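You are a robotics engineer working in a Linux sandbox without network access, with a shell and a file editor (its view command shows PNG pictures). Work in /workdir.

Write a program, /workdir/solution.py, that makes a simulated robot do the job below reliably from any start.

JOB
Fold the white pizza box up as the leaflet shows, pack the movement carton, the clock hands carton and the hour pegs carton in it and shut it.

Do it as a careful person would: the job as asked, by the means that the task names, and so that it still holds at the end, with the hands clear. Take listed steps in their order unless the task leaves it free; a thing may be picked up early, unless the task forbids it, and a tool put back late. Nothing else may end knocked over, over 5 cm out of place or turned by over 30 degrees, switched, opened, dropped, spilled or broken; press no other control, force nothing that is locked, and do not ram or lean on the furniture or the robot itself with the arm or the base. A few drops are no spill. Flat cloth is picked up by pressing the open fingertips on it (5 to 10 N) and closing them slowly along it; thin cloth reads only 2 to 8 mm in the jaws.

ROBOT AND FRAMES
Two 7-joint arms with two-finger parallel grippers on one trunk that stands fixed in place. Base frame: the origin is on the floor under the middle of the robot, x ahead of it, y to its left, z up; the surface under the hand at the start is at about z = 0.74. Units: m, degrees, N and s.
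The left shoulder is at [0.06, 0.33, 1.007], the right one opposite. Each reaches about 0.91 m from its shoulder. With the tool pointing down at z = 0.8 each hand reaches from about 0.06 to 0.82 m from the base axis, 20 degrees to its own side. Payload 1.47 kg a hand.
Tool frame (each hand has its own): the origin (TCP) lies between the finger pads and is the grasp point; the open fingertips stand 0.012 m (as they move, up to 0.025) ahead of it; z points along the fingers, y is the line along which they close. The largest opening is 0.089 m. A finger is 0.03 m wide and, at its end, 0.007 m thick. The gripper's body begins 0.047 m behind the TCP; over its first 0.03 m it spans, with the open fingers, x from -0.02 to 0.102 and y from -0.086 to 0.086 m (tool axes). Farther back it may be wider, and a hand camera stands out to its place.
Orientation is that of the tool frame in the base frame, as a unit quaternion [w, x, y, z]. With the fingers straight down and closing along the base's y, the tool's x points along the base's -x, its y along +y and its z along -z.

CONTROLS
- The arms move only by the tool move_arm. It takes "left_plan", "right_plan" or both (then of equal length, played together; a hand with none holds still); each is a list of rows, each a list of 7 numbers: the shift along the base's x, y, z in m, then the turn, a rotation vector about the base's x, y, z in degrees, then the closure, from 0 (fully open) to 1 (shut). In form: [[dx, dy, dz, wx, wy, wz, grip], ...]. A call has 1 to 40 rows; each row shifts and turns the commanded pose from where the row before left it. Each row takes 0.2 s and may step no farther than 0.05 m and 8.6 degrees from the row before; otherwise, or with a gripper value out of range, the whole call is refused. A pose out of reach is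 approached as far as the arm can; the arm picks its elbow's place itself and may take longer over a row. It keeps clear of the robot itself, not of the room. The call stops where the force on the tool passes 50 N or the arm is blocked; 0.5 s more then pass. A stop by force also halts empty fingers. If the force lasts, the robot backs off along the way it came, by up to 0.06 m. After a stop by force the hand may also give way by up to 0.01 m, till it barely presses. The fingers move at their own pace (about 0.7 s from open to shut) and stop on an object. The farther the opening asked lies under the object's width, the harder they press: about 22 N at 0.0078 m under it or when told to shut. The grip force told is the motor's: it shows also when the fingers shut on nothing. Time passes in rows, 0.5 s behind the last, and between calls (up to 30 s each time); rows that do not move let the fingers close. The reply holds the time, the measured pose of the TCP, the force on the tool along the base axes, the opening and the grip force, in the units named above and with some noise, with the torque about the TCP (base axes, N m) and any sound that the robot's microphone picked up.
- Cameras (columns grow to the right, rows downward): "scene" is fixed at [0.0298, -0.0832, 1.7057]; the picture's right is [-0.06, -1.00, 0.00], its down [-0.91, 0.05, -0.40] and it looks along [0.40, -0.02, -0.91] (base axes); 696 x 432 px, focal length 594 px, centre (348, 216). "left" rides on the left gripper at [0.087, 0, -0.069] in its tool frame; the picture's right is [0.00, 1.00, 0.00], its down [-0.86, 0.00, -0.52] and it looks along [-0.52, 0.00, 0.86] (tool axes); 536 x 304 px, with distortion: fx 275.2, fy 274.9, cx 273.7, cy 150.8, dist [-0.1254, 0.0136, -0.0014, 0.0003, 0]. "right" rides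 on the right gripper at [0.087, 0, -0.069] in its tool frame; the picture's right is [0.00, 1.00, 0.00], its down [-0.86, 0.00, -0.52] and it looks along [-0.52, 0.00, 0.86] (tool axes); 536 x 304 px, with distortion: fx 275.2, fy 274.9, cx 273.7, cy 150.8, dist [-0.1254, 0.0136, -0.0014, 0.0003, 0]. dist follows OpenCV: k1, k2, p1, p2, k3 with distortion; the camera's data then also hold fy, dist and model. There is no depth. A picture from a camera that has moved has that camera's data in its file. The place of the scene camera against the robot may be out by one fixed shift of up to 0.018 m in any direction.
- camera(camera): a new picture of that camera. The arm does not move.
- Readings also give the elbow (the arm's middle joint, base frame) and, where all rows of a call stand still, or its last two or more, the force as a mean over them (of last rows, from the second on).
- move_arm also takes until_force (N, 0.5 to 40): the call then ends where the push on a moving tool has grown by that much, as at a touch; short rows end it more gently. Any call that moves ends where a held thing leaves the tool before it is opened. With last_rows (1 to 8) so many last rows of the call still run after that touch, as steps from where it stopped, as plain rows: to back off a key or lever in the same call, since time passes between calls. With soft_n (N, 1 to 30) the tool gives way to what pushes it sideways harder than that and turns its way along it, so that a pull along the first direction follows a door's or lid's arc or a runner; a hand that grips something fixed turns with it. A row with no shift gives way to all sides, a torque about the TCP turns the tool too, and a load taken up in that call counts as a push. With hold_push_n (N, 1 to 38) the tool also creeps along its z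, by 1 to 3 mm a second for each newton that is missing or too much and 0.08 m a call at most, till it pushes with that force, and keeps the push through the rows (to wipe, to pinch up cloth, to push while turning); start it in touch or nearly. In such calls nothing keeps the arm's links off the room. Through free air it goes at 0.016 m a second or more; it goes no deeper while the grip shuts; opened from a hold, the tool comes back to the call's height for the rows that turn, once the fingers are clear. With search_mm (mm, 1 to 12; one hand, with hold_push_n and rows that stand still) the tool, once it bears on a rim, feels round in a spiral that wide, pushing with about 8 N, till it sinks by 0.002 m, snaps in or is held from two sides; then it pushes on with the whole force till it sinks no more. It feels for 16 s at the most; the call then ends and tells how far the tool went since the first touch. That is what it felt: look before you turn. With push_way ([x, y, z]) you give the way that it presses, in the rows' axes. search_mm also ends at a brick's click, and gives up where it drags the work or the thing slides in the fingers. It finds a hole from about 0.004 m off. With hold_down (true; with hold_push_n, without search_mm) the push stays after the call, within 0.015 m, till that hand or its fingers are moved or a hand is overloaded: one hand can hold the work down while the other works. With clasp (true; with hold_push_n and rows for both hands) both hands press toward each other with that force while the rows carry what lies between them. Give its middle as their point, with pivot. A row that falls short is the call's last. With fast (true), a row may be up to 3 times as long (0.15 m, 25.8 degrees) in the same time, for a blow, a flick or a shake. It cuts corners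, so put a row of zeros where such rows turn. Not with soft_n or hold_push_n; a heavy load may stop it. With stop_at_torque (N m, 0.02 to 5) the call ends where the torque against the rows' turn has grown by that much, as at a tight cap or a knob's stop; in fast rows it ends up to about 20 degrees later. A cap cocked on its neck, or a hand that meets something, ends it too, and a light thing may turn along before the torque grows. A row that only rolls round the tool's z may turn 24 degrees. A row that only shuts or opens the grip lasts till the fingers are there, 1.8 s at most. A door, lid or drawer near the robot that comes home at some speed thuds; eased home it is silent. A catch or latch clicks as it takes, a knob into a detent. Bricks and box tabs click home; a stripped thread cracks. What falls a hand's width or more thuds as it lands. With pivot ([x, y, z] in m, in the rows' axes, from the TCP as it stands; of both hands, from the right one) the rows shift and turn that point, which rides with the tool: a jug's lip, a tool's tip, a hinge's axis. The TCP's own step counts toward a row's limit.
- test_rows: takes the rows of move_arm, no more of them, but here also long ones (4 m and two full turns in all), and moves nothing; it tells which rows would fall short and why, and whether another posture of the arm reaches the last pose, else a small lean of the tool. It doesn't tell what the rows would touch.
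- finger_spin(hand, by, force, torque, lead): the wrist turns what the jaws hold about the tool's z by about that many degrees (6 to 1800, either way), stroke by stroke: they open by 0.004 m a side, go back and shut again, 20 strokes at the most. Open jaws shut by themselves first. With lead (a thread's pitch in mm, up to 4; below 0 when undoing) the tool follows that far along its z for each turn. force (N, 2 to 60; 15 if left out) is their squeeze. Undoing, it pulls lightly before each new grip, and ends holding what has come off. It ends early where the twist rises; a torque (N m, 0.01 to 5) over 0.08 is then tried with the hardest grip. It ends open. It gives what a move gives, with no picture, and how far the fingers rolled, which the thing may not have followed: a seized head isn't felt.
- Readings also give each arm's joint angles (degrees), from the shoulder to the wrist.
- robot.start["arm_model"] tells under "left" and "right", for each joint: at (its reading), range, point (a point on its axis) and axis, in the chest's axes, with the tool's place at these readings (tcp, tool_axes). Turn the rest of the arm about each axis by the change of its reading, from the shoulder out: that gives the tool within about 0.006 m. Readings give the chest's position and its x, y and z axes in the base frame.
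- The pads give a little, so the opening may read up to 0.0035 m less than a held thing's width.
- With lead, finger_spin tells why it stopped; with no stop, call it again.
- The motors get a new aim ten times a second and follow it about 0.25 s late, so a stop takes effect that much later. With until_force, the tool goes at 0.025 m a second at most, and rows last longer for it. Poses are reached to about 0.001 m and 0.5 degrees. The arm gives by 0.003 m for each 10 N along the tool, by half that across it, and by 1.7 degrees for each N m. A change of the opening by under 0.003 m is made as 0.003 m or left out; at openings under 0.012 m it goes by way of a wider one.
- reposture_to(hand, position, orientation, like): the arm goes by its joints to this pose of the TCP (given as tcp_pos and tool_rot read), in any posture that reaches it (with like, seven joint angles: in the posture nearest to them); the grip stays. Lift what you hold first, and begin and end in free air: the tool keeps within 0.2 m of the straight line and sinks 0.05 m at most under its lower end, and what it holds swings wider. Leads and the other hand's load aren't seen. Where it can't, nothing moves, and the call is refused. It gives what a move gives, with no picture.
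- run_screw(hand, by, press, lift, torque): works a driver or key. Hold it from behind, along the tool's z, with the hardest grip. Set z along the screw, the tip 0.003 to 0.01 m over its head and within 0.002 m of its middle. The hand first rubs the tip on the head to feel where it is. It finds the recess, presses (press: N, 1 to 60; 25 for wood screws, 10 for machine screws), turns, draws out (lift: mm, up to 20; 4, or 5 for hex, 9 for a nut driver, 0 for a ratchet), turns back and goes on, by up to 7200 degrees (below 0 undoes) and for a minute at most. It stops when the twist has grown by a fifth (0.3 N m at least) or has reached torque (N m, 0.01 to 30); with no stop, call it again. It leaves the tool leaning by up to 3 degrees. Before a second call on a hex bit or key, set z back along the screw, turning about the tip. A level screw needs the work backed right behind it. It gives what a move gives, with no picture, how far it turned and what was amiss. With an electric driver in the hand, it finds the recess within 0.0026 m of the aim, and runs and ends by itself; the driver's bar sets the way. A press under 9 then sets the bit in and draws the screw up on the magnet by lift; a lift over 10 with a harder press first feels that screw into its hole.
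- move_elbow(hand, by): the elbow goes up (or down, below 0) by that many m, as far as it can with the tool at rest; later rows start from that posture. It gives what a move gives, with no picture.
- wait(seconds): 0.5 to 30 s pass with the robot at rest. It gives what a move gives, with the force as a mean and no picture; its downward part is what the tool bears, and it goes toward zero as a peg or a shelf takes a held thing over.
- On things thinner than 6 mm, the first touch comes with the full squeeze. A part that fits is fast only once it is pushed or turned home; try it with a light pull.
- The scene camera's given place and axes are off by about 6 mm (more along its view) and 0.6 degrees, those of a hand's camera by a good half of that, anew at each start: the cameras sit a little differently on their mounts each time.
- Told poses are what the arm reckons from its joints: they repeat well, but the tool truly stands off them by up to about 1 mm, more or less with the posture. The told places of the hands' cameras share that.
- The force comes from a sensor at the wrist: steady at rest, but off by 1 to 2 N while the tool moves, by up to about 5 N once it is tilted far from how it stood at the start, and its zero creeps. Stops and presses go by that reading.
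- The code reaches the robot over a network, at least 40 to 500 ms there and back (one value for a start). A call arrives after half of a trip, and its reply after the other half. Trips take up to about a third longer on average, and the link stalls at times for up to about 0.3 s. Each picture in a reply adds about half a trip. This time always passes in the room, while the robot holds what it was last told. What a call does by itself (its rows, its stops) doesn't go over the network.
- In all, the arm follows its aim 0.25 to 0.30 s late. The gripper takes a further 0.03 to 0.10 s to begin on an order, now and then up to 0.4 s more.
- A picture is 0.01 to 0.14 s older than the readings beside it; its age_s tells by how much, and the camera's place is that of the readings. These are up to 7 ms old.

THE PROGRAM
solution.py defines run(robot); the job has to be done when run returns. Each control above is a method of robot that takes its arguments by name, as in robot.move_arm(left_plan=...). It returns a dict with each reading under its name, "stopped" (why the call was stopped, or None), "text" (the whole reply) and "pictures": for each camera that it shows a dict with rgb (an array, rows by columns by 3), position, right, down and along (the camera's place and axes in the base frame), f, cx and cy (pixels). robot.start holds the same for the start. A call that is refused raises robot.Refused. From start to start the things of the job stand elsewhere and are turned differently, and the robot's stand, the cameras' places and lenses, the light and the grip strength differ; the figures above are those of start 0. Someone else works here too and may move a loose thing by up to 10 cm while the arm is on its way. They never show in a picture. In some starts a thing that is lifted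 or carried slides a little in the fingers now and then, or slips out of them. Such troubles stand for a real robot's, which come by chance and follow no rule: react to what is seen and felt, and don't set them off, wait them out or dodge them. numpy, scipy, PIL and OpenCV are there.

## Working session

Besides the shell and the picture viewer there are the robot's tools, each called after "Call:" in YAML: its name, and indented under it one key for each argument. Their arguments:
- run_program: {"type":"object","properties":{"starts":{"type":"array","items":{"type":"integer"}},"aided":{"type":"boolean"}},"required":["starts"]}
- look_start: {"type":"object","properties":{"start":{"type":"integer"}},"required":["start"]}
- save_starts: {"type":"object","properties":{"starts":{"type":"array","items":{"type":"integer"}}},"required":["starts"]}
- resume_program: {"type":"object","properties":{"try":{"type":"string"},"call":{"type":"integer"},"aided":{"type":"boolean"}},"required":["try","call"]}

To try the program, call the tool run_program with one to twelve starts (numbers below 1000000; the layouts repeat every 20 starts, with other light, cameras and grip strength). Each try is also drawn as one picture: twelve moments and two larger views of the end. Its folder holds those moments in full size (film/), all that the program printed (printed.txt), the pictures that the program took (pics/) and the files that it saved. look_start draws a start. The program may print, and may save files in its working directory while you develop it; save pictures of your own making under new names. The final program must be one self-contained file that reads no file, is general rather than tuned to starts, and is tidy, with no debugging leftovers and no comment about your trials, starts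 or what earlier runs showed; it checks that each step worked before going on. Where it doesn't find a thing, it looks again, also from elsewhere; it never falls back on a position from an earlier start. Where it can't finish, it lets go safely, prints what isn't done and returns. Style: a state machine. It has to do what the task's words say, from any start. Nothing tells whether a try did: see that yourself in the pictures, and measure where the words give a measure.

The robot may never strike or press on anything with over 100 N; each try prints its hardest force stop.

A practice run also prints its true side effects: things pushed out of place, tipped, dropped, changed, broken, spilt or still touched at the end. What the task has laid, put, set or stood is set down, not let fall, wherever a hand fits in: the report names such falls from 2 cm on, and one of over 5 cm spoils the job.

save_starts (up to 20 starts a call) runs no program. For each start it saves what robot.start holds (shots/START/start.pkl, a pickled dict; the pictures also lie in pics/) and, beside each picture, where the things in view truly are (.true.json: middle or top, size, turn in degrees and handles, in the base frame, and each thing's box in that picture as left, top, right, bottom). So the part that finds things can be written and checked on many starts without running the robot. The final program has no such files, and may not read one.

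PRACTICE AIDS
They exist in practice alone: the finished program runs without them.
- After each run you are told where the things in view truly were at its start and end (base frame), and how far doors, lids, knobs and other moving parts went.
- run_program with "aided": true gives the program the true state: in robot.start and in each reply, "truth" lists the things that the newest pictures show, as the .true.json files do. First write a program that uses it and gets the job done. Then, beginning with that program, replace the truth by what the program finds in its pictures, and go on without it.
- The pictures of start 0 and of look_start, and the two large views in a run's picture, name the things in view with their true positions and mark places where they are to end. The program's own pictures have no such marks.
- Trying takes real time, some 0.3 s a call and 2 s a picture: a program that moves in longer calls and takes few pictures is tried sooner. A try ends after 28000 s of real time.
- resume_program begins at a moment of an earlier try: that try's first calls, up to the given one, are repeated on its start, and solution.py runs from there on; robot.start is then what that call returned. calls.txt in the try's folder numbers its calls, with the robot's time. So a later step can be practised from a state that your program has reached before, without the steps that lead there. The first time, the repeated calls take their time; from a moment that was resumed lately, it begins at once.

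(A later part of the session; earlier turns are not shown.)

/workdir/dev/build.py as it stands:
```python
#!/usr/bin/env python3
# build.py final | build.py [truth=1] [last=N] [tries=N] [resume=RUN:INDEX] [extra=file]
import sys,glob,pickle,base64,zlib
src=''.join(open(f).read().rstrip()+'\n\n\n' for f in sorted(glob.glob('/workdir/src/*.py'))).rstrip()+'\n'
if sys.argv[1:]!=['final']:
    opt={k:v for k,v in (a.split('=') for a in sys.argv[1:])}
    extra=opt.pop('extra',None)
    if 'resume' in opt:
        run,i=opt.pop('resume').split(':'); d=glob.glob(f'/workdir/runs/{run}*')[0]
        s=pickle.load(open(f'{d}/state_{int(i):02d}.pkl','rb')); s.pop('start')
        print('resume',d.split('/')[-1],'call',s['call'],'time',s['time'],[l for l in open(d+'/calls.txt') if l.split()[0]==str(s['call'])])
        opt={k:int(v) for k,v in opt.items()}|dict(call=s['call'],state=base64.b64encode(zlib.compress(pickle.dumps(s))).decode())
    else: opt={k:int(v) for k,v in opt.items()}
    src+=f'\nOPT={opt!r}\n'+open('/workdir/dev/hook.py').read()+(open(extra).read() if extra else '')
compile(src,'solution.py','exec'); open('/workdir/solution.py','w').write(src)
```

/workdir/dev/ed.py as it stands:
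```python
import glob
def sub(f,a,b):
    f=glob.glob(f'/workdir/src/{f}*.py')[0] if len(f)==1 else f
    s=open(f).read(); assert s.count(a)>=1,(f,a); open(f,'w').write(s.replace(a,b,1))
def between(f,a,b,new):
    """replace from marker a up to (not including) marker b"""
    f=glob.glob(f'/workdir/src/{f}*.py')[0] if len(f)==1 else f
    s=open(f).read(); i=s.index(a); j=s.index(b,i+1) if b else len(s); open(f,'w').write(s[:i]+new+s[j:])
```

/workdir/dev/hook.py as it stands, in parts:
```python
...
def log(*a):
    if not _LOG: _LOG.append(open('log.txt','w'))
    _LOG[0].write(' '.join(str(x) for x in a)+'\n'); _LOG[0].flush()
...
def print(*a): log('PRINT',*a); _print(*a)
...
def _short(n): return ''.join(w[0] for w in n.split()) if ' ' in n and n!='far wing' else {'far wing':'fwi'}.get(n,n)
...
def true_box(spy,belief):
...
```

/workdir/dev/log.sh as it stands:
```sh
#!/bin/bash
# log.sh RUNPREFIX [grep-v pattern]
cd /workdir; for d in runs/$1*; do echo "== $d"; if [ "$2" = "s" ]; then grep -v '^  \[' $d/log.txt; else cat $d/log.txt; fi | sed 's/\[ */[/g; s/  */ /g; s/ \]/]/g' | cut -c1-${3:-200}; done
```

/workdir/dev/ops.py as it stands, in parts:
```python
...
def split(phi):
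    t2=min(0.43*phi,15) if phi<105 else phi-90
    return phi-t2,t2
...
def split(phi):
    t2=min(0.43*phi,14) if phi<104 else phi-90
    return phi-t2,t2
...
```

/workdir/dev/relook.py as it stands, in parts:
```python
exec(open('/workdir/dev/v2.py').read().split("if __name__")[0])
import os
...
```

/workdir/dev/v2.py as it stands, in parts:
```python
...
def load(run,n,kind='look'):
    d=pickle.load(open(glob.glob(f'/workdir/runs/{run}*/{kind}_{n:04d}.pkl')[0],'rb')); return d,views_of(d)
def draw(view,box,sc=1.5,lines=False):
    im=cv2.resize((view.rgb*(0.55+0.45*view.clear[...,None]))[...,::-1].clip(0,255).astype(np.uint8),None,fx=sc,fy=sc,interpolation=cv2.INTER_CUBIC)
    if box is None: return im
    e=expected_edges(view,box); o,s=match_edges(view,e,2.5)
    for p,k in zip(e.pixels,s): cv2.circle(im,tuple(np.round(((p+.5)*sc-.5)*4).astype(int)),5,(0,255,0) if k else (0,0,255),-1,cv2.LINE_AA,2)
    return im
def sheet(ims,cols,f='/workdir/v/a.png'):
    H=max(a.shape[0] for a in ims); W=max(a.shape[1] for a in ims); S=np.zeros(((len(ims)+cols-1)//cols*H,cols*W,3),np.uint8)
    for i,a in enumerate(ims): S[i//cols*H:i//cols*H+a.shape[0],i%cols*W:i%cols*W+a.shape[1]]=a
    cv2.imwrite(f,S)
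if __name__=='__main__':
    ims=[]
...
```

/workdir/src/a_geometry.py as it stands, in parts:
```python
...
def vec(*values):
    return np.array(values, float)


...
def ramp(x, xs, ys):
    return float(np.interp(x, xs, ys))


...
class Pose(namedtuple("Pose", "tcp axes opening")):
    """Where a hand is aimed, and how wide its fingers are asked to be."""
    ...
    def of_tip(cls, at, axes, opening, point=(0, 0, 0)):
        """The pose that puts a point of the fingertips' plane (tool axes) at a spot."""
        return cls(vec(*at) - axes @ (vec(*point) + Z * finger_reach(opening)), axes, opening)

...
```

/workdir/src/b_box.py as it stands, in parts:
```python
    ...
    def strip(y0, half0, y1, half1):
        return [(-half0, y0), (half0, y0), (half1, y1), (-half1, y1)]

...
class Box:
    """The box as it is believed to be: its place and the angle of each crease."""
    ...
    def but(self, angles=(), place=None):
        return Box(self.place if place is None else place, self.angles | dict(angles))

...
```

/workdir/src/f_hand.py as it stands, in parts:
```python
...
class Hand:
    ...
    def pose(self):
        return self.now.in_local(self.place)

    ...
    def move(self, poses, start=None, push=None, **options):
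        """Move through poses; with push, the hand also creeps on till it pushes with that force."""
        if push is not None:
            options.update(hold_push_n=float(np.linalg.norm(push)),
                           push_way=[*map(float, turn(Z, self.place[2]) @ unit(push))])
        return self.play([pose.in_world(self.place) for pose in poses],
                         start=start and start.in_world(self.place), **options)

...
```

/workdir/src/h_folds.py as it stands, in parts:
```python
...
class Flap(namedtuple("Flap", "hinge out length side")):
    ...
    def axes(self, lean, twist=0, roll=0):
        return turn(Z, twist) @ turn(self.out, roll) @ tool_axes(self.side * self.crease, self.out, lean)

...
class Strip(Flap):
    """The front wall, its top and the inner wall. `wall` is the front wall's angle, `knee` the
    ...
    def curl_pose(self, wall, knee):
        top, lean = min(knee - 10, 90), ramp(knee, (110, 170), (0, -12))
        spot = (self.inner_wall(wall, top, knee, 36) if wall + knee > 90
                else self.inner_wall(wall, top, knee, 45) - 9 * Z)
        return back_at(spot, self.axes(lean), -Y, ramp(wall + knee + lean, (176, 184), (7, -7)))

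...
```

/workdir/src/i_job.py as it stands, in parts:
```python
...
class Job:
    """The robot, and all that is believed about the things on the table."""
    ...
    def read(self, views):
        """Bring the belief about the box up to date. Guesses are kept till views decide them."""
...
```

```bash
cd /workdir; dev/log.sh 071_start0 | sed -n '/STATE 7/,$p' | head -75;  dev/log.sh 071_start7 | sed -n '/STATE 7/,$p' | head -60
```

```text
STATE 7 fold and lock the front wall try 1 call 192 t 385 03:04:44
 PLAN margin 23 box [406.4 -163.2 4.9] work left cam0 lean12@-90 [0. 91. 18.] hold right cam-0 lean35@-90 [0. -55. 6.] 0.0s
 LOOK 196 seen 0.96 moved [-0.8 0.5 -0.2] err 0.3 2.0 -0.07 
 [197] 392 come_down_on r[-0. -97.5 64.5] F[0.2 0.5 -0.7] w0
 [198] 395 lower_to r[0.1 -62.8 18.2] F[-0.1 0.4 -0.6] w0
 [199] 397 touch_down r[-0.3 -58.1 5.6] F[0.6 0.8 0.4] w0 STOP touch
 [200] 398 hold r[-0.5 -58.3 4.1] F[-1. -0.4 32.9] w0
 LOOK 201 seen 0.92 moved [0.4 0.5 -0.] err -0.1 1.8 -0.12 
 [202] 400 get_under l[4.5 168.5 66.1] F[0. 0.3 -0.5] w62
 [203] 402 lower_to l[3.7 170.4 9.1] F[0.3 0.2 -0.2] w62
 [204] 404 touch_down l[3.5 170. 5.4] F[0.2 0.3 -0.3] w62 STOP touch
 [205] 406 get_under l[4.2 162. 5.2] F[-0.9 6.6 2.8] w64
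 [206] 408 get_under l[4.3 161.7 6.7] F[-1.8 7. 1.3] w64
 [207] 409 get_under l[-1.6 159.8 6.9] F[-0.6 7.6 1.3] w64
 [208] 411 get_under l[0.2 156.2 24.2] F[-0.3 6.5 0.2] w64
 [209] 416 crease_strip l[-0.3 35.5 81.6] F[0.6 1.2 2.] w63
 [210] 418 crease_strip l[-0.2 35.9 81.8] F[-0.6 1. 2.3] w62 r[-0.8 -59.3 4.1] F[0.2 -1.2 29.9] w0
 [211] 420 crease_strip l[0.6 116.9 72.] F[-0.2 0.8 0.] w62
 [212] 421 crease_strip l[0.9 136.8 110.4] F[-0.3 0.5 -0.7] w62
 [213] 422 work l[-0.2 129.9 150.8] F[-0.1 0.1 -0.2] w62
 LOOK 214 seen 0.96 lead 12 moved [-0.8 -0.5 0.1] err -1.0 1.9 0.05 fw 37/36 wt 21/30 iw 11/2
 [215] 425 curl_strip l[0. 174.7 64.5] F[-0.2 0. -0.2] w0
 [216] 427 curl_strip l[-0.2 73.6 85.5] F[0.6 1.7 0.3] w0
 [217] 434 curl_strip l[0.9 62.5 18.5] F[1.6 -13.8 1.8] w0
 [218] 437 curl_strip l[0.7 63.6 18.5] F[1.2 -12.3 2.4] w0 r[-0.2 -57.5 4.2] F[-1.4 1.1 31.2] w0
 [219] 438 curl_strip l[0.6 52.6 13.8] F[0.4 -0.7 1.7] w0
 [220] 439 curl_strip l[1. 53. 103.2] F[-0.2 0.1 -0.1] w0
 [221] 440 work l[-0.7 130.2 149.5] F[0.1 0.2 -0.4] w0
 LOOK 222 seen 0.74 lead 10 moved [0.9 0.3 -0.] err 0.4 0.5 -0.11 fw 50/50 wt 55/55 iw 36/34 fs 81/90
 [223] 446 roll_strip l[0.9 96.2 32.1] F[0.1 0.6 -0.8] w67
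 [224] 449 roll_strip l[0.3 71.9 51.5] F[-0.2 1.4 -0.1] w47
 [225] 453 roll_strip l[-0.5 82.2 23.8] F[0.6 -1.8 1.6] w32
 [226] 455 roll_strip l[0.2 85. 22.1] F[0.6 -1. 0.3] w27 STOP stopped in row 3 (left hand): the held thing left the tool; the commanded pose is now the measured one
 [227] 456 roll_strip l[0.3 85.6 22.8] F[0.9 -5. 2.8] w21
 [228] 458 roll_strip l[0.4 89.3 23.] F[-2.4 1.7 8.3] w15 r[-0.9 -57.6 4.2] F[-0.7 0.9 30.6] w0
 [229] 459 roll_strip l[0.4 89.2 22.9] F[-4. 5.4 19.3] w15
 [230] 460 roll_strip l[-0.3 93. 15.3] F[0. 0.3 -0.2] w36
 [231] 461 roll_strip l[-0.1 87.5 95.8] F[-0.6 0.3 -0.4] w36
 [232] 462 work l[0.3 130.1 149.1] F[-0.5 0.3 -0.3] w36
 LOOK 233 seen 0.84 lead 25 moved [-0.3 -0.6 0.] err -0.0 0.0 -0.15 fw 81/90 wt 1/70 iw 3/107 fs 81/90
 [234] 468 lift_off r[-3.8 -137.5 124.6] F[-0.2 0.3 -1.1] w0
FAILED fold and lock the front wall
STATE 7 fold and lock the front wall try 2 call 234 t 468 03:07:25
 PLAN margin 23 box [405.8 -163. 4.8] work left cam0 lean12@-90 [0. 91. 18.] hold right cam-0 lean35@-90 [0. -55. 6.] 0.0s
 LOOK 237 seen 0.56 moved [0.6 -0.6 -0.1] err 1.3 -0.2 -0.16 fw 81/90 wt 1/70 iw 3/107 fs 81/90
 [238] 472 come_down_on r[-0.6 -96.6 65.1] F[-0.1 0.7 -1.1] w0
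 [239] 475 lower_to r[0.4 -63.5 17.5] F[0.2 0.7 -0.6] w0
 [240] 477 touch_down r[0.3 -57.8 5.4] F[0.4 -0. 0.7] w0 STOP touch
 [241] 478 hold r[0.5 -57.9 4.] F[0. -0.7 30.] w0
 LOOK 242 seen 0.62 moved [-6.3 0.3 1.4] err -5.6 0.1 1.23 fw 81/90 wt 1/70 iw 3/107 fs 82/90
 [243] 480 curl_strip l[0.2 175.8 64.8] F[-0.6 0.5 0.1] w0
 [244] 482 curl_strip l[0.1 71.9 85.4] F[-0.3 0.4 -0.2] w0
 [245] 488 curl_strip l[-0.2 70.1 13.2] F[0.3 -4. -1.6] w0
 [246] 492 curl_strip l[-0.2 70.1 13.2] F[0.4 -3.9 -1.6] w0 r[5.4 -58.8 4.] F[-0.2 -0.6 30.1] w0
 [247] 493 curl_strip l[-0.3 53.7 13.] F[-0.1 0.5 0.] w0
 [248] 494 curl_strip l[-0.2 53. 103.2] F[-0.2 0.3 -0.1] w0
 [249] 496 work l[-0.5 130.1 149.1] F[-0.4 0.7 -0.1] w0
 LOOK 250 seen 0.83 lead 28 moved [1. -0.4 -0.7] err -4.6 -0.5 0.49 fw 80/90 wt 1/70 iw 3/107 fs 82/90 ffe 86/90 ns 95/90
 [251] 501 lift_off r[0.3 -139.1 125.4] F[-0.1 0.1 -0.5] w0
FAILED fold and lock the front wall
STATE 7 fold and lock the front wall try 3 call 251 t 501 03:08:21
 PLAN margin 23 box [401. -163.7 5.4] work left cam0 lean12@-90 [0. 91. 18.] hold right cam-0 lean35@-90 [0. -55. 6.] 0.0s
 LOOK 254 seen 0.63 moved [0.6 0.3 0.3] err -3.3 0.1 0.80 fw 80/90 wt 1/70 iw 3/106 fs 85/90 ffe 84/90 fbe 84/89 ns 95/90
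 [255] 505 come_down_on r[-0.4 -96.8 64.3] F[0.1 0.1 -1.] w0
 [256] 508 lower_to r[0.9 -63.3 18.4] F[-0. 0.6 -0.6] w0
 [257] 510 touch_down r[0.5 -58.4 5.8] F[0.1 1.1 0.6] w0 STOP touch
 [258] 511 hold r[0.4 -58.7 4.1] F[-0.5 -2.1 30.5] w0
 LOOK 259 seen 0.66 moved [-0.1 0.1 -0.] err -3.4 0.2 0.75 fw 80/90 wt 1/70 iw 3/106 fs 85/90 ffe 84/90 fbe 84/89 ns 94/90
 [260] 513 curl_strip l[-0.2 175.2 64.7] F[-0.5 0.7 -0.3] w0
 [261] 516 curl_strip l[0.3 73.6 84.8] F[-0.4 0.5 -0.1] w0
 [262] 522 curl_strip l[-0.5 69.9 14.] F[0.6 -3.9 -0.6] w0
 [263] 526 curl_strip l[-0.6 70. 14.] F[0.6 -3.9 -0.7] w0 r[0.5 -58.7 4.1] F[-0.6 -1.7 30.6] w0
 [264] 526 curl_strip l[-0.6 53. 13.9] F[-0.5 0.7 0.6] w0
 [265] 528 curl_strip l[-0.2 53.1 103.5] F[-0.7 0.5 0.] w0
 [266] 530 work l[0.4 128.7 149.7] F[-0.4 0.4 0.] w0
STATE 7 fold and lock the front wall try 1 call 168 t 394 03:05:04
 PLAN margin 24 box [448.5 -137.8 8.3] work left cam0 lean12@-90 [0. 91. 18.] hold right cam-0 lean35@-90 [0. -55. 6.] 0.0s
 LOOK 172 seen 0.88 moved [-0.7 0.9 -0.2] err -1.1 1.9 -0.04 fs 84/80
 [173] 405 come_down_on r[-0.5 -96.3 65.1] F[0.4 -0.2 0.4] w0
 [174] 408 lower_to r[0.1 -63.8 17.7] F[0.4 0.1 0.9] w0
 [175] 410 touch_down r[1.2 -58. 4.9] F[0.9 0.4 1.8] w0 STOP touch
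 [176] 412 hold r[1. -57.9 3.3] F[0.7 -0.3 29.3] w0
 LOOK 177 seen 0.79 moved [0.1 0.5 0.1] err -1.9 1.9 0.14 
 [178] 414 get_under l[4.3 168.8 67.1] F[-0.2 0.3 0.] w62
 [179] 417 lower_to l[4. 170.1 9.1] F[-0.1 0.3 -0.1] w62
 [180] 418 touch_down l[3.9 169.9 5.] F[-0.3 0.1 -0.1] w62 STOP touch
 [181] 420 get_under l[4.6 161.7 4.8] F[-0.4 6.3 2.7] w63
 [182] 423 get_under l[5. 161.4 6.4] F[-1.2 7.5 1.] w64
 [183] 424 get_under l[-1. 159.5 6.6] F[-1.5 7.6 0.8] w64
 [184] 426 get_under l[0.8 155.9 24.1] F[-0.2 6.3 -0.3] w63
 [185] 431 crease_strip l[-0.2 34.9 81.3] F[0.3 1.4 2.] w62
 [186] 433 crease_strip l[-0.2 34.9 81.3] F[0.6 1.1 2.2] w62 r[0.7 -59. 3.4] F[0.8 -1. 29.3] w0
 [187] 435 crease_strip l[0.8 117.8 71.4] F[-0.3 0.1 -0.4] w62
 [188] 437 crease_strip l[1.6 137.9 111.7] F[-0.4 0.1 -0.4] w62
 [189] 438 work l[-0.3 130.2 149.2] F[-0.2 0.3 -0.5] w62
 LOOK 190 seen 0.96 lead 25 moved [0.1 -0.5 -0.] err -1.7 2.1 0.02 fw 40/37 wt 17/30 iw 12/1
 [191] 442 curl_strip l[0.2 174.4 65.3] F[-0.5 0.4 -0.2] w0
 [192] 445 curl_strip l[-0.4 74.6 84.5] F[0.5 1.3 0.6] w0
 [193] 451 curl_strip l[-1. 64.3 17.1] F[1.7 -10.5 1.] w0
 [194] 455 curl_strip l[-1. 68.5 15.5] F[0.3 -4.5 1.8] w0 r[0.3 -57.8 3.4] F[0.6 0. 30.2] w0
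 [195] 456 curl_strip l[-0.2 51.5 13.6] F[-0.8 -0.7 1.5] w0
 [196] 457 curl_strip l[-0.4 52.8 103.4] F[-0.5 0.2 -0.7] w0
 [197] 459 work l[0.2 129.2 149.5] F[-0.3 -0.1 -0.6] w0
 LOOK 198 seen 0.75 lead 6 moved [3.1 5.7 -0.] err 2.3 6.5 -0.01 fw 57/51 wt 19/35 iw 13/62 ns 83/87
 [199] 465 lift_off r[-6.9 -145.4 124.8] F[0.7 0.2 0.5] w0
FAILED fold and lock the front wall
STATE 7 fold and lock the front wall try 2 call 199 t 465 03:07:08
 PLAN margin 24 box [451.2 -131.1 8.2] work left cam0 lean12@-90 [0. 91. 18.] hold right cam-0 lean35@-90 [0. -55. 6.] 0.0s
 LOOK 202 seen 0.63 moved [-2.6 -3.6 -0.2] err -0.2 3.4 -0.29 fw 55/51 wt 19/35 iw 13/62
 [203] 472 come_down_on r[0.5 -96.5 65.3] F[0.1 -0.3 0.3] w0
 [204] 475 lower_to r[-0.8 -62.9 18.3] F[0.3 -0.6 0.3] w0
 [205] 477 touch_down r[0.3 -58.2 5.] F[0.7 -0.2 1.5] w0 STOP touch
 [206] 478 hold r[0.1 -58.7 3.] F[-0.6 -2.3 29.3] w0
 LOOK 207 seen 0.66 moved [2.2 1.5 0.6] err 1.1 3.9 0.33 fw 55/50 wt 18/35 iw 13/62
 [208] 481 curl_strip l[0.3 174.2 64.9] F[-0.4 0.2 -0.4] w0
 [209] 484 curl_strip l[-0.7 74.2 84.3] F[-0.2 0.1 -0.3] w0
 [210] 490 curl_strip l[0.3 72.2 13.8] F[-0.4 -0.4 -0.3] w0
 [211] 494 curl_strip l[0.2 72. 13.8] F[-0.5 -0.3 -0.4] w0 r[-3. -59.8 3.1] F[-0.3 -1.1 31.2] w0
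 [212] 494 curl_strip l[0.4 51.7 14.5] F[-0.5 -0.1 -0.6] w0
 [213] 496 curl_strip l[-0.2 52.2 104.2] F[-0.1 -0.1 -0.7] w0
 [214] 498 work l[0.7 130.5 149.5] F[-0.3 -0.3 -0.2] w0
 LOOK 215 seen 0.79 lead 25 moved [-0.6 0.4 -0.3] err 0.4 4.4 0.09 fw 49/44 wt 53/34 iw 35/62
 [216] 504 roll_strip l[-0.6 96.6 32.1] F[-0.6 0.5 -0.1] w67
 [217] 507 roll_strip l[0.9 71.2 51.4] F[0.1 1.5 -0.2] w46
 [218] 511 roll_strip l[-0.3 82.3 22.9] F[-1.4 -2.3 1.1] w31
 [219] 513 roll_strip l[-0.7 84.5 21.7] F[0.7 -4.1 -1.2] w26
 [220] 514 roll_strip l[-1. 86.3 20.4] F[-1.6 -4.5 2.2] w14
 [221] 516 roll_strip l[-1. 86.5 20.4] F[-1.4 -4.1 2.3] w14 r[-2.1 -60. 3.1] F[0.1 -1. 31.1] w0
 [222] 518 roll_strip l[-0.9 86.6 20.3] F[-4.1 -1.7 10.1] w14
 [223] 519 roll_strip l[-1.2 91.7 15.3] F[0.2 -2.7 -0.4] w36
 [224] 520 roll_strip l[-1.4 87.7 95.4] F[-0.5 -0. -0.6] w36
 [225] 522 work l[-0.9 128.7 149.4] F[-0.6 -0.3 -0.2] w36
 LOOK 226 seen 0.75 lead 5 moved [-0.3 0.1 -0.1] err 0.1 4.0 -0.01 fw 53/52 wt 90/35 iw 60/70
 [227] 529 lift_off r[-5.6 -139.8 124.1] F[0.3 0.1 0.3] w0
FAILED fold and lock the front wall
```

```bash
cd /workdir; dev/log.sh 071_start11 s 170 | cut -c1-170 | grep -v CARTON; dev/log.sh 071_start11 | sed -n '/STATE 1 /,/STATE 1 .*try 2/p' | tail -12;  grep -c "left the tool" runs/071*/log.txt
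```

```text
== runs/071_start11
STATE 0 find the things try 1 call 0 t 0 02:52:29
 SEEN [(83, 84), (172, 182), (84, 85), (206, 209), (48, 50), (109, 111), (116, 119), (114, 125), (91, 91), (43, 70)]
 SURVEY [477.6 -268.5 -18.2] err 0.8 0.6 0.04 edge 298.0 leaflet [724. -164. 13.5] [1.6 0.1 -4. -0.1 0.3 0. -0. -0.9] [-0.7 2.2 5.2 0.8 -0.4 0.2 0. 0.9]
STATE 1 raise the near side try 1 call 20 t 43 02:53:29
 PLAN margin 24 box [477.6 -268.5 -18.2] work left cam-90 lean0@-180 [-69. 0. 23.] hold right cam60 lean24@-30 [40. 0. 5.] 0.2s
 LOOK 24 seen 0.89 moved [-0.1 -0.3 0.1] err 0.9 0.3 0.18 
 LOOK 29 seen 0.91 moved [-0. -0. -0.1] err 0.8 0.3 0.03 
 LOOK 41 seen 0.85 lead 1 moved [0.1 0.2 0.] err 0.8 0.6 0.02 ns 53/53 nfe 0/0 nbe 0/0
PRINT raise the near side: the left hand fell short in row 4 (row 4: the arm would meet the other arm; short by 0.004 m and 0.0 degrees)
PRINT backing off: the left hand fell short in row 1 (row 1: the arm would meet the other arm; short by 0.013 m and 0.0 degrees)
FAILED raise the near side
STATE 1 raise the near side try 2 call 54 t 115 02:55:52
 PLAN margin 24 box [477.6 -268.6 -18.2] work left cam-90 lean0@-180 [-69. 0. 23.] hold right cam60 lean35@-30 [40. -35. 6.] 0.2s
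 LOOK 58 seen 0.94 lead 39 moved [-0.7 -0.1 -0.] err 0.5 0.7 -0.09 ns 91/92 nfe -34/-34 nbe -34/-34
 LOOK 63 seen 0.90 moved [0.6 -0.2 0.] err 1.0 0.3 -0.10 
STATE 2 raise the far side try 1 call 64 t 136 02:56:27
 PLAN margin 24 box [477.5 -268.8 -18.2] work right cam90 lean0@-180 [69. 0. 23.] hold left cam-150 lean24@120 [-40. 35. 5.] 0.2s
 LOOK 68 seen 0.93 moved [-0.5 0.2 0.3] err 0.6 0.5 0.23 
 LOOK 73 seen 0.92 moved [0.8 -0.7 0.] err 0.4 1.8 0.26 
 LOOK 85 seen 0.85 lead 3 moved [-0.6 0.4 -0.5] err 1.7 2.8 0.52 fs 53/53 ffe 0/0 fbe 0/0
 LOOK 87 seen 0.88 lead 36 moved [-0.9 -2.6 -0.4] err 0.8 0.2 0.10 fs 53/53 ffe -0/0 fbe 2/0
 LOOK 101 seen 0.86 lead 2 moved [0.7 -0.2 -0.3] err 1.6 0.0 -0.16 fs 91/90 ffe 0/-28 fbe 0/-28
 LOOK 103 seen 0.83 lead 52 moved [-1.6 0.1 0.1] err -0.0 0.1 -0.11 fs 89/90 ffe -29/-28 fbe -28/-28
STATE 3 turn in the near front ear try 1 call 105 t 231 02:59:45
 PLAN margin 24 box [475.5 -271.6 -19.] work left cam0 lean0@-180 [-65. 63. 23.] hold right cam-60 lean12@-150 [0. -50. 4.] 0.0s
 LOOK 109 seen 0.92 moved [-0. 0.7 0.1] err -0.0 -0.0 -0.03 
 LOOK 114 seen 0.95 moved [0.2 0.6 0.2] err 0.1 0.6 0.17 
 LOOK 121 seen 0.69 lead 12 moved [-4.8 -0.5 -1.9] err -4.8 -0.0 -1.63 ns 91/84 nfe 90/88
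STATE 4 turn in the far front ear try 1 call 122 t 275 03:01:04
 PLAN margin 24 box [470.9 -270.9 -20.5] -> [423. -220. 0.] work left cam0 lean0@-180 [65. 63. 23.] hold right cam-90 lean12@180 [0. -50. 4.] 7.3s
 LOOK 125 seen 0.82 moved [4. -0.1 1.3] err -0.6 -0.1 -0.44 
 LOOK 133 FAILED
PRINT turn in the far front ear: the box is not where it was
FAILED turn in the far front ear
STATE 4 turn in the far front ear try 2 call 133 t 304 03:01:54
 LOOK 145 seen 0.93 moved [-2.3 0.4 0.8] err 1.2 0.5 0.06 
 PLAN margin 20 box [449.7 -235.6 -14.2] -> [423. -200. -8.] work left cam0 lean0@-180 [65. 63. 23.] hold right cam-90 lean12@180 [0. -50. 4.] 2.3s
 LOOK 148 seen 0.74 moved [-0.2 -0.6 0.] err 0.7 0.1 -0.06 
 LOOK 156 seen 0.79 moved [14.6 -17.4 -4.7] err -0.4 -0.0 -0.23 
 PLAN margin 20 box [437.6 -217.4 -12.7] -> [423. -200. -8.] work left cam0 lean0@-180 [65. 63. 23.] hold right cam-90 lean12@180 [0. -50. 4.] 1.1s
 LOOK 159 seen 0.82 moved [0.4 1. 0.1] err -0.0 1.0 -0.15 
 LOOK 167 seen 0.83 moved [6. -7.8 -2.8] err -0.1 0.9 -0.16 
 PLAN margin 20 box [429. -207.8 -10.8] -> [423. -200. -8.] work left cam0 lean0@-180 [65. 63. 23.] hold right cam-90 lean12@180 [0. -50. 4.] 0.8s
 LOOK 168 seen 0.82 moved [0.1 -0. 0.] err 0.0 0.9 -0.16 
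 LOOK 176 seen 0.77 moved [5.3 -6.4 -2.4] err 0.0 0.8 -0.05 
 PLAN margin 20 box [428.3 -206.4 -10.4] -> [423. -200. -8.] work left cam0 lean0@-180 [65. 63. 23.] hold right cam-90 lean12@180 [0. -50. 4.] 0.9s
 LOOK 177 seen 0.80 moved [-0. -0. -0.] err 0.0 0.8 -0.07 
 LOOK 185 seen 0.82 moved [5.1 -6.4 -2.3] err 0.1 0.7 -0.11 
PRINT turn in the far front ear: there is no room to work
FAILED turn in the far front ear
STATE 4 turn in the far front ear try 3 call 185 t 410 03:04:39
 PLAN margin 20 box [428.1 -206.4 -10.3] -> [423. -200. -8.] work left cam0 lean0@-180 [65. 63. 23.] hold right cam-90 lean12@180 [0. -50. 4.] 0.8s
 LOOK 186 seen 0.80 moved [0. 0.2 -0.] err 0.2 0.9 -0.12 
 LOOK 194 seen 0.83 moved [4.5 -6. -2.1] err 0.3 0.8 -0.05 
 PLAN margin 20 box [427.5 -206. -10.1] -> [423. -200. -8.] work left cam0 lean0@-180 [65. 63. 23.] hold right cam-90 lean12@180 [0. -50. 4.] 0.9s
 LOOK 195 seen 0.83 moved [-0.2 0.2 -0.] err 0.2 1.0 -0.06 
 LOOK 203 seen 0.83 moved [4.4 -5.9 -2.1] err 0.2 0.9 -0.10 
 PLAN margin 20 box [427.4 -205.9 -10.1] -> [423. -200. -8.] work left cam0 lean0@-180 [65. 63. 23.] hold right cam-90 lean12@180 [0. -50. 4.] 0.9s
 LOOK 204 seen 0.85 moved [-0.1 0.2 -0.] err 0.1 1.1 -0.12 
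 LOOK 212 seen 0.78 moved [4.1 -5.5 -2.] err 0.2 0.9 -0.10 
 PLAN margin 8 box [427.1 -205.5 -10.] work left cam0 lean0@-180 [65. 63. 23.] hold right cam-0 lean12@-90 [0. -20. 4.] 0.0s
 LOOK 216 seen 0.85 moved [-0.2 0. -0.1] err -0.0 0.9 -0.18 
 LOOK 221 seen 0.86 moved [0.4 0.3 -0.1] err -0.2 1.2 -0.18 
 LOOK 228 seen 0.65 lead 10 moved [3.2 -0.8 0.3] err 2.9 0.5 0.12 ffe 96/92
STATE 5 turn in the near back ear try 1 call 229 t 493 03:06:50
 PLAN margin 21 box [430.5 -206. -9.8] -> [453. -180. -8.] work right cam0 lean0@-180 [-65. -63. 23.] hold left cam90 lean12@-0 [0. 50. 4.] 1.2s
 LOOK 232 seen 0.80 moved [-1.9 0.6 0.] err 1.0 0.9 0.14 
 LOOK 240 seen 0.95 moved [-5. -11.5 -1.6] err 0.0 1.0 -0.10 
 PLAN margin 12 box [448. -191.5 -9.6] work right cam-90 lean0@-180 [-68. -61. 23.] hold left cam-60 lean12@30 [0. 20. 4.] 0.0s
 LOOK 244 seen 0.93 moved [0.5 -0.2 0.1] err 0.5 0.9 -0.01 
 LOOK 249 seen 0.96 moved [0.4 -0.3 0.] err 0.4 0.9 0.09 
 LOOK 256 seen 0.92 lead 9 moved [-0.7 0.2 -0.] err -0.1 1.2 -0.02 nbe 84/88
STATE 6 turn in the far back ear try 1 call 257 t 551 03:08:13
 PLAN margin 24 box [448.1 -191.9 -9.5] work right cam0 lean0@-180 [65. -63. 23.] hold left cam-0 lean12@90 [0. 50. 4.] 0.0s
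 LOOK 261 seen 0.84 moved [0.8 -0.9 0.1] err 0.9 0.2 0.15 
 LOOK 266 seen 0.74 moved [0.3 -1.7 -0.] err 0.7 -0.9 0.21 
 LOOK 273 seen 0.79 lead 10 moved [-0.8 0.4 0.1] err -0.2 -0.5 0.30 fbe 85/87
STATE 7 fold and lock the front wall try 1 call 274 t 591 03:09:17
 PLAN margin 24 box [448.4 -194. -9.3] work left cam0 lean12@-90 [0. 91. 18.] hold right cam-0 lean35@-90 [0. -55. 6.] 0.0s
 LOOK 278 seen 0.93 moved [-0. 1.2 -0.4] err 0.1 0.6 -0.10 
 LOOK 283 seen 0.92 moved [0.7 0.8 0.] err -0.0 0.5 -0.12 
 LOOK 296 seen 0.90 lead 20 moved [-0.2 -0.5 -0.1] err -0.5 0.8 -0.12 fw 39/36 wt 19/33 iw 13/1
 LOOK 304 seen 0.74 lead 16 moved [0.9 0.2 0.1] err 0.8 -0.2 -0.21 fw 51/50 wt 54/56 iw 36/33 fs 83/90
 LOOK 315 seen 0.85 lead 0 moved [0.2 0.7 0.] err 1.1 0.3 -0.17 fw 90/90 wt 45/78 iw 30/101 fs 83/90
 LOOK 317 seen 0.79 lead -6 moved [-4.5 -0.1 0.6] err -3.4 0.1 0.43 fw 94/90 wt 57/78 iw 38/101 fs 85/90 ns 95/90
 LOOK 319 seen 0.87 lead 14 moved [-0.1 -0.6 -0.3] err -3.5 -0.4 0.15 fw 89/90 wt 62/79 iw 41/100 fs 85/90 ns 95/90
FAILED fold and lock the front wall
STATE 7 fold and lock the front wall try 2 call 321 t 708 03:12:54
 PLAN margin 24 box [445.5 -192.4 -9.3] work left cam0 lean12@-90 [0. 91. 18.] hold right cam-0 lean35@-90 [0. -55. 6.] 0.0s
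 LOOK 324 seen 0.71 moved [0.5 0.7 -0.] err -2.6 0.6 0.36 wt 62/79 iw 41/100 fbe 82/86 ns 94/90
 LOOK 329 seen 0.77 moved [0.6 0.3 0.1] err -2.4 0.5 0.25 wt 62/79 iw 41/100 fbe 82/86 ns 95/90
 LOOK 340 seen 0.86 lead 1 moved [-0.1 0.1 0.1] err -2.5 0.6 0.37 fw 89/90 wt 70/80 iw 104/99 fbe 82/86 ns 94/90
 LOOK 342 seen 0.81 lead -3 moved [0.2 -0. -0.] err -2.4 0.6 0.37 fw 93/90 wt 64/80 iw 42/99 fbe 82/86
 LOOK 344 seen 0.88 lead 4 moved [-0.1 0.1 -0.1] err -2.4 0.7 0.25 fw 90/90 wt 62/80 iw 41/99 fbe 82/86
FAILED fold and lock the front wall
STATE 7 fold and lock the front wall try 3 call 346 t 771 03:14:49
 PLAN margin 24 box [446.6 -191.3 -9.2] work left cam0 lean12@-90 [0. 91. 18.] hold right cam-0 lean35@-90 [0. -55. 6.] 0.0s
 LOOK 349 seen 0.71 moved [0.2 0.1 -0.2] err -2.2 0.9 0.05 wt 61/80 iw 41/99 fbe 82/86
 LOOK 354 seen 0.74 moved [0.5 0.2 0.] err -1.8 1.0 0.09 wt 61/80 iw 41/99 fbe 82/86
 LOOK 365 seen 0.88 lead 0 moved [-0.9 -0.1 0.3] err -2.7 0.8 0.42 fw 89/90 wt 70/81 iw 104/98 fbe 82/86 ns 94/90
 LOOK 367 seen 0.84 lead -3 moved [0.4 -0.1 -0.2] err -2.3 0.7 0.24 fw 92/90 wt 63/81 iw 42/98 fbe 82/86
 LOOK 369 seen 0.83 lead 2 moved [0. 0.5 -0.2] err -2.2 1.0 0.03 fw 91/90 wt 62/81 iw 41/98 fbe 82/86
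FAILED fold and lock the front wall
PRINT Not done: fold and lock the front wall, raise the near wing, raise the far wing, raise the lid's flap
 [47] 101 overbend l[-66.7 -0.2 24.2] F[-5.8 1.9 12.6] w0
 [48] 102 overbend l[-64.8 -0.1 20.6] F[-3.8 2.3 14.2] w0
 [49] 104 overbend l[-63.9 -0. 19.4] F[-2.1 -1.1 6.3] w0
 [50] 108 overbend l[-63.9 -0. 19.4] F[-2.2 -0.8 6.6] w0 r[42.4 -0.9 3.1] F[3.2 -0.6 27.9] w0
 [51] 110 overbend l[-65.9 1. 58.1] F[-0.3 0.1 -0.2] w0 left hand out of reach, approached as far as the arm can=row 4 (row 4: the arm would meet the other arm; short by 0.004 m and 0.0 degrees)
PRINT raise the near side: the left hand fell short in row 4 (row 4: the arm would meet the other arm; short by 0.004 m and 0.0 degrees)
 [52] 111 retreat l[-66.3 1. 58.1] F[-0.1 -0. -0.1] w0 left hand out of reach, approached as far as the arm can=row 1 (row 1: the arm would meet the other arm; short by 0.013 m and 0.0 degrees)
PRINT backing off: the left hand fell short in row 1 (row 1: the arm would meet the other arm; short by 0.013 m and 0.0 degrees)
 [53] 113 lift_off r[83.9 -29. 124.7] F[0.5 -0.9 0.] w0
 [54] 115 retreat l[-66.4 1. 124.3] F[-0.2 0.3 -0.5] w0
FAILED raise the near side
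STATE 1 raise the near side try 2 call 54 t 115 02:55:52
runs/071_start0/log.txt:4
runs/071_start11/log.txt:9
runs/071_start7/log.txt:0
```

```bash
cd /workdir; export OMP_NUM_THREADS=1; cat > /tmp/s1.py <<'EOF'
exec(open('/workdir/dev/v2.py').read().split("if __name__")[0])
ims=[]
for r,n in (('071_start0',214),('071_start0',222),('071_start0',233),('071_start7',198),('071_start7',226),('071_start11',319)):
    d,vs=load(r,n); v=vs[-1]
    im=draw(v,Box(*d['true']),1.65); cv2.putText(im,f'{r} {n}',(4,14),0,0.5,(0,255,255),1); ims.append(im)
sheet(ims,2)
EOF
python3 /tmp/s1.py
```

```text
(no output)
```

View /workdir/v/a.png

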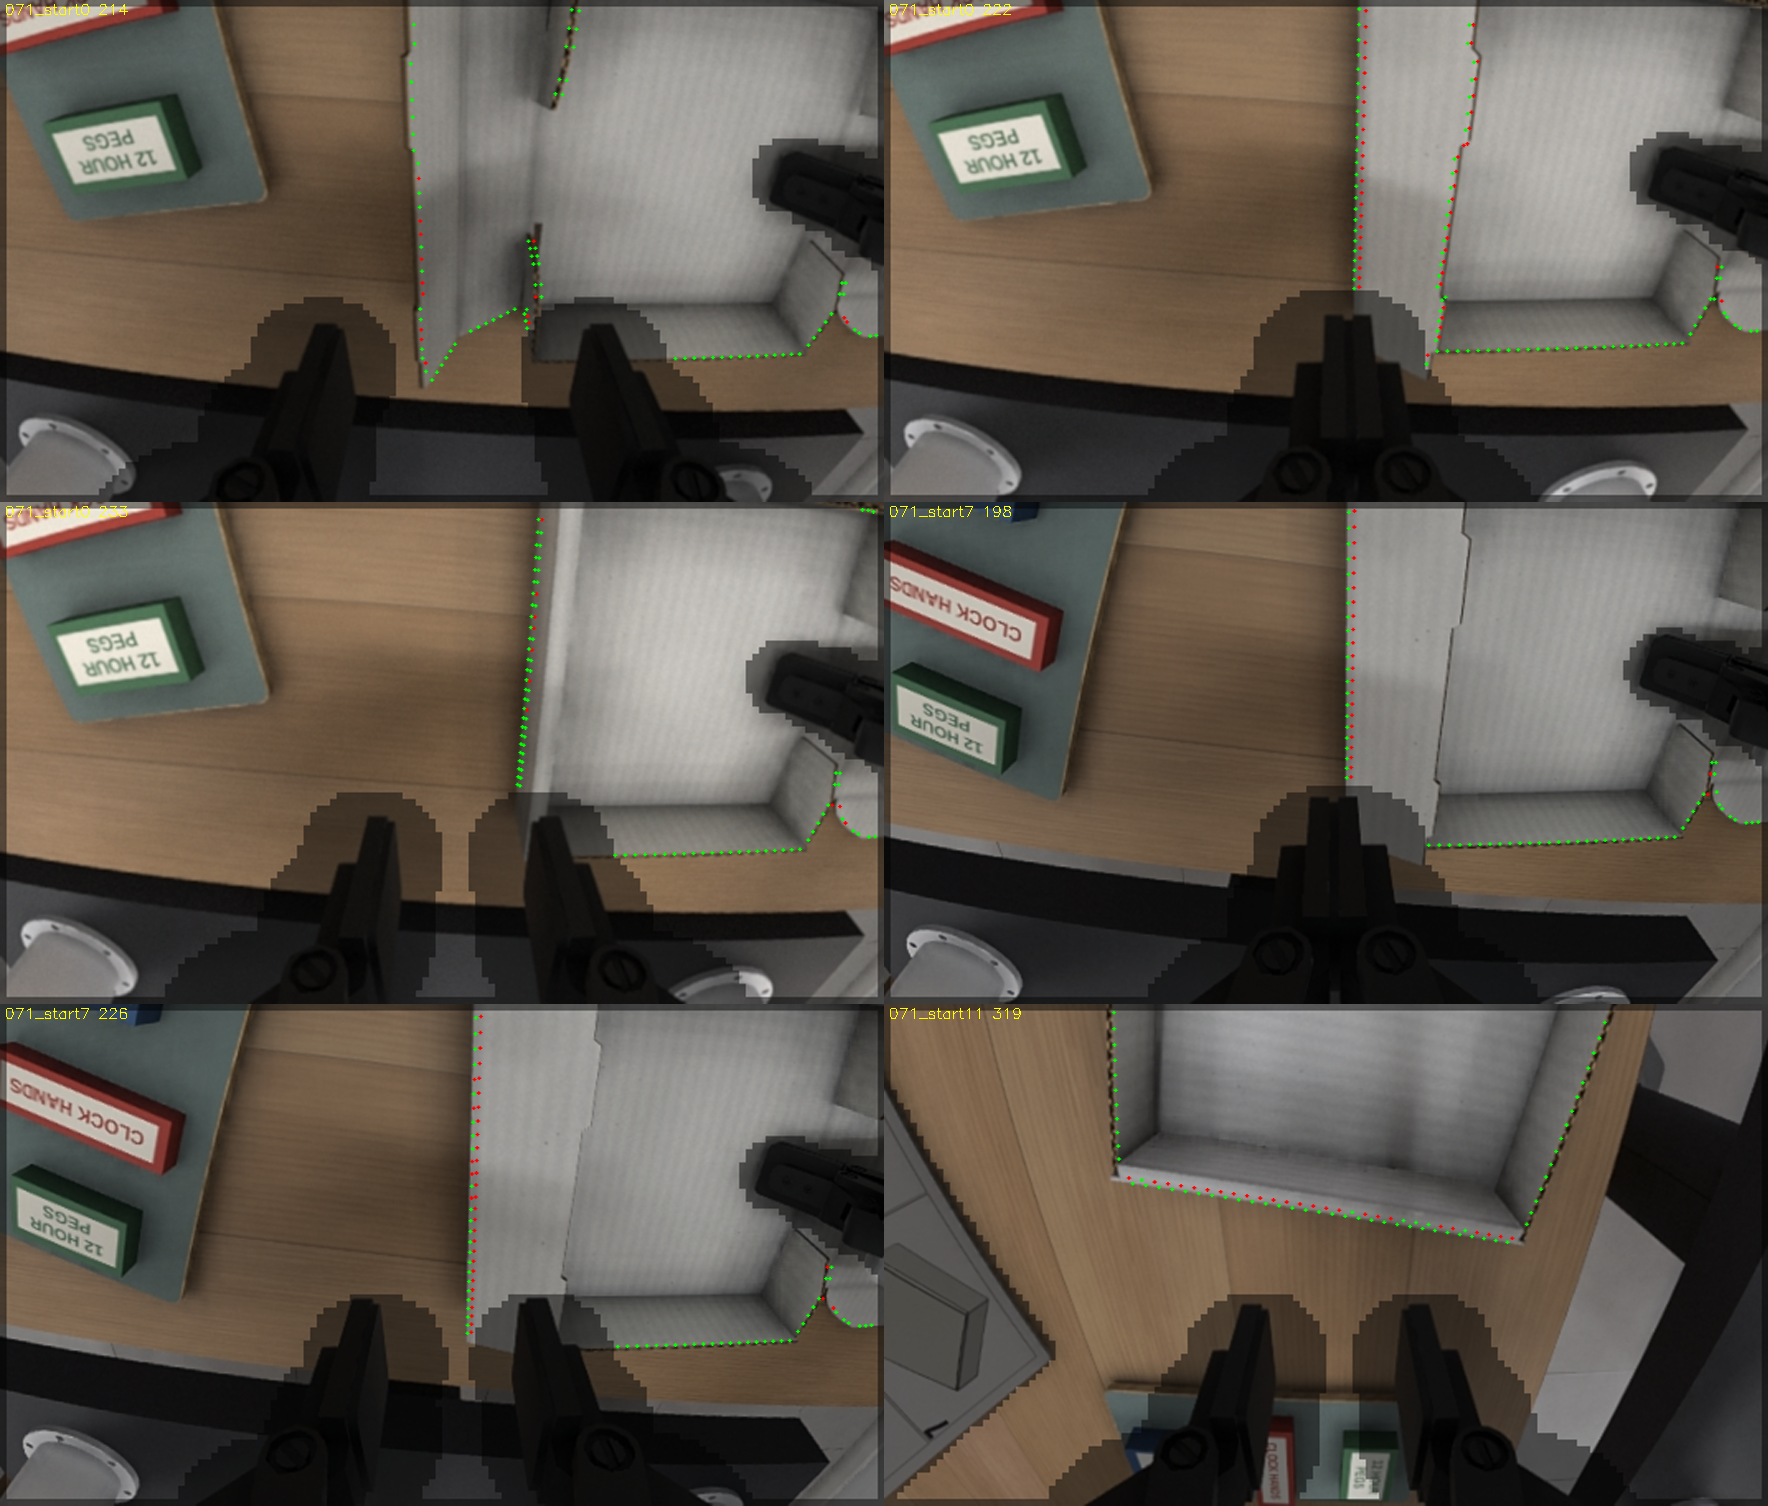

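```bash
cd /workdir; python3 - <<'EOF'
import sys; sys.path.insert(0,'dev')
from ed import *
sub('/workdir/dev/build.py',"opt={k:int(v) for k,v in opt.items()}|dict(call=s['call'],state=","opt=dict(call=s['call'])|{k:int(v) for k,v in opt.items()}|dict(state=")
open('/workdir/dev/hook.py','a').write('''
def peek(job,names,cams=('scene','left','right'),tag=''):
    spy=job.robot; spy.fresh={}
    for c in cams:
        spy.camera(camera=c)
        if all(n in spy.fresh for n in names): break
    log('   TRUE',tag,*(f"{_short(n)} {spy.fresh[n]['now']:.0f}" if n in spy.fresh else f'{_short(n)} ?' for n in names))
def sync(job):
    spy=job.robot; spy.fresh={}
    for c in ('scene','left','right'): spy.camera(camera=c)
    job.box=true_box(spy,job.box) or job.box
STRIP=['front wall','wall top','inner wall','near side','far side','near front ear','far front ear']
''')
EOF
cat > dev/x_a.py <<'EOF'

def run(robot):
    job=Job(robot); hand=job.hands[0]; job.hands[1].holding=True; hand.opening=62
    job.box=job.box.but(place=vec(447.9,-136.9,8.2)); strip=Strip(91.5*Y,Y,101.1,-1)
    print(hand.pose.axes, strip.axes(0)); peek(job,STRIP)
    hand.move([Pose.of_tip((0, 175, height), strip.axes(0), 0) for height in (130, 65)])
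    hand.move([strip.curl_pose(wall, ramp(wall, (40, 80), (25, 42))) for wall in np.linspace(42, 89, 8)]); peek(job,STRIP)
    ks=np.linspace(42, 174, 28)[1:]
    for i in range(0,27,3):
        hand.move([strip.curl_pose(89, knee) for knee in ks[i:i+3]]); peek(job,STRIP,tag=f'{ks[i+2]:.0f}')
EOF
python3 dev/build.py resume=071_start7:7 call=190 extra=dev/x_a.py; sed -n '189,191p' runs/071_start7/calls.txt
```

```text
resume 071_start7 call 168 time 393.9 ['168 393.9 s move_arm\n']
189 437.9 s move_arm
190 438.2 s camera
191 441.7 s move_arm
```

Call:
resume_program:
  try: "071_start7"
  call: 190
  aided: true

```text
start 7: the program ran to its end; ended at 461 s after 22 calls; force stops 0; side effects: set box is still touched; set box inner is still touched; picture: runs/072_start7/film.png
truly, at the start (base frame, m): white pizza box middle [0.448, -0.137, 0.741], turned -171.0 degrees; movement carton middle [0.524, 0.165, 0.763], turned 72.0 degrees; white pizza box inside top [0.448, -0.139, 0.743], turned -171.0 degrees; clock hands carton middle [0.444, 0.192, 0.76], turned 72.0 degrees; hour pegs carton middle [0.372, 0.215, 0.761], turned 72.0 degrees; order goods board middle [0.448, 0.19, 0.746], turned 72.0 degrees; white pizza box right side middle [0.328, -0.155, 0.741], turned to 0.0 degrees (shut 90.0, open 0.0); white pizza box back wall middle [0.466, -0.252, 0.741], turned to -0.0 degrees (shut 90.0, open 0.0); white pizza box front wall middle [0.431, -0.022, 0.741], turned to -0.0 degrees (shut 90.0, open 0.0); white pizza box left side middle [0.568, -0.119, 0.741], turned to 0.0 degrees (shut 90.0, open 0.0); white pizza box wall top middle [0.426, 0.005, 0.741], turned to -0.0 degrees (shut 90.0, open 0.0); white pizza box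 right back ear middle [0.346, -0.27, 0.741], turned to 0.0 degrees (shut 90.0, open 0.0); white pizza box inner wall middle [0.422, 0.033, 0.741], turned to -0.0 degrees (shut 90.0, open 0.0); white pizza box right front ear middle [0.311, -0.039, 0.741], turned to -0.0 degrees (shut 90.0, open 0.0); white pizza box left back ear middle [0.585, -0.233, 0.741], turned to 0.0 degrees (shut 90.0, open 0.0); white pizza box left front ear middle [0.55, -0.003, 0.741], turned to -0.0 degrees (shut 90.0, open 0.0)
truly, at the end (base frame, m): white pizza box middle [0.449, -0.138, 0.741], turned -172.0 degrees; movement carton middle [0.524, 0.165, 0.763], turned 72.0 degrees; white pizza box inside top [0.449, -0.139, 0.743], turned -172.0 degrees; clock hands carton middle [0.444, 0.192, 0.76], turned 72.0 degrees; hour pegs carton middle [0.372, 0.215, 0.761], turned 72.0 degrees; white pizza box inner wall middle [0.438, -0.062, 0.767], turned to 62.1 degrees (shut 90.0, open 0.0); white pizza box wall top middle [0.436, -0.05, 0.79], turned to 96.9 degrees (shut 90.0, open 0.0); white pizza box front wall middle [0.436, -0.047, 0.766], turned to 88.7 degrees (shut 90.0, open 0.0); white pizza box back wall middle [0.466, -0.253, 0.742], turned to 0.1 degrees (shut 90.0, open 0.0); white pizza box left back ear middle [0.53, -0.216, 0.766], turned to 88.8 degrees (shut 90.0, open 0.0); white pizza box right back ear middle [0.394, -0.236, 0.766], turned to 87.5 degrees (shut 90.0, open 0.0); white pizza box right front ear middle [0.37, -0.06, 0.766], turned to 89.5 degrees (shut 90.0, open 0.0); white pizza box left front ear middle [0.503, -0.041, 0.766], turned to 89.5 degrees (shut 90.0, open 0.0); white pizza box right side middle [0.354, -0.152, 0.766], turned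 to 90.1 degrees (shut 90.0, open 0.0); white pizza box left side middle [0.545, -0.124, 0.766], turned to 90.1 degrees (shut 90.0, open 0.0); white pizza box lid middle [0.482, -0.363, 0.742], turned to -0.1 degrees (shut 90.0, open 0.0)
truly, parts that move: white pizza box right side turns from 90 (shut) to 0 (open) degrees: 0 at the start, 0 to 146.6 on the way, 90.1 at the end; white pizza box back wall turns from 90 (shut) to 0 (open) degrees: -0 at the start, -0 to 0.1 on the way, 0.1 at the end; white pizza box front wall turns from 90 (shut) to 0 (open) degrees: -0 at the start, -0 to 90.8 on the way, 88.7 at the end; white pizza box left side turns from 90 (shut) to 0 (open) degrees: 0 at the start, 0 to 150.8 on the way, 90.1 at the end; white pizza box wall top turns from 90 (shut) to 0 (open) degrees: -0 at the start, -0 to 97.6 on the way, 96.9 at the end; white pizza box right back ear turns from 90 (shut) to 0 (open) degrees: 0 at the start, -27.9 to 152.8 on the way, 87.5 at the end; white pizza box inner wall turns from 90 (shut) to 0 (open) degrees: -0 at the start, -0 to 62.1 on the way, 62.1 at the end; white pizza box right front ear turns from 90 (shut) to 0 (open) degrees: -0 at the start, -27.9 to 151 on the way, 89.5 at the end
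[[ 1. -0. -0.]
 [-0. -1.  0.]
 [-0. -0. -1.]] [[ 1.  0.  0.]
 [ 0. -1.  0.]
 [ 0.  0. -1.]]
```

```bash
cd /workdir; dev/log.sh 072
```

```text
== runs/072_start7
PRINT [[1. -0. -0.]
 [-0. -1. 0.]
 [-0. -0. -1.]] [[1. 0. 0.]
 [0. -1. 0.]
 [0. 0. -1.]]
 TRUE fw 37 wt 30 iw 1 ns 81 fs 80 nfe 86 ffe 85
 [192] 441 run l[0.2 176.3 64.6] F[-0.4 0.1 -0.2] w0
 [193] 444 run l[-0.6 73.4 84.9] F[-0.6 1.4 1.] w0
 TRUE fw 80 wt 46 iw 5 ns 81 fs 80 nfe 88 ffe 87
 [195] 445 run l[0.1 65. 78.] F[-0.6 0.9 3.] w0
 TRUE 57 fw 83 wt 52 iw 8 ns 81 fs 80 nfe 88 ffe 88
 [197] 447 run l[0.1 58.5 71.9] F[-1.4 0. 5.5] w0
 TRUE 71 fw 86 wt 53 iw 15 ns 81 fs 81 nfe 91 ffe 92
 [199] 449 run l[0.5 54.9 59.8] F[-0.9 -1. 4.5] w0
 TRUE 86 fw 85 wt 70 iw 16 ns 85 fs 85 nfe 91 ffe 91
 [201] 451 run l[1. 42.9 50.] F[0.1 2.7 6.1] w0
 TRUE 101 fw 91 wt 73 iw 21 ns 87 fs 87 nfe 98 ffe 98
 [203] 453 run l[1.1 44.2 38.6] F[0.7 -0.2 3.2] w0
 TRUE 115 fw 90 wt 83 iw 29 ns 88 fs 88 nfe 94 ffe 94
 [205] 455 run l[1. 47.8 30.7] F[0.6 -0.8 3.2] w0
 TRUE 130 fw 89 wt 95 iw 29 ns 90 fs 90 nfe 92 ffe 92
 [207] 457 run l[0.7 52.5 24.8] F[1.6 -3.5 2.9] w0
 TRUE 145 fw 89 wt 97 iw 38 ns 90 fs 90 nfe 90 ffe 90
 [209] 458 run l[0.5 58.9 19.9] F[-0. -6.4 2.8] w0
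 TRUE 159 fw 88 wt 98 iw 54 ns 90 fs 90 nfe 90 ffe 90
 [211] 460 run l[-1.2 63.8 19.8] F[1.8 -12.8 2.9] w0
 TRUE 174 fw 89 wt 97 iw 62 ns 90 fs 90 nfe 90 ffe 90
```

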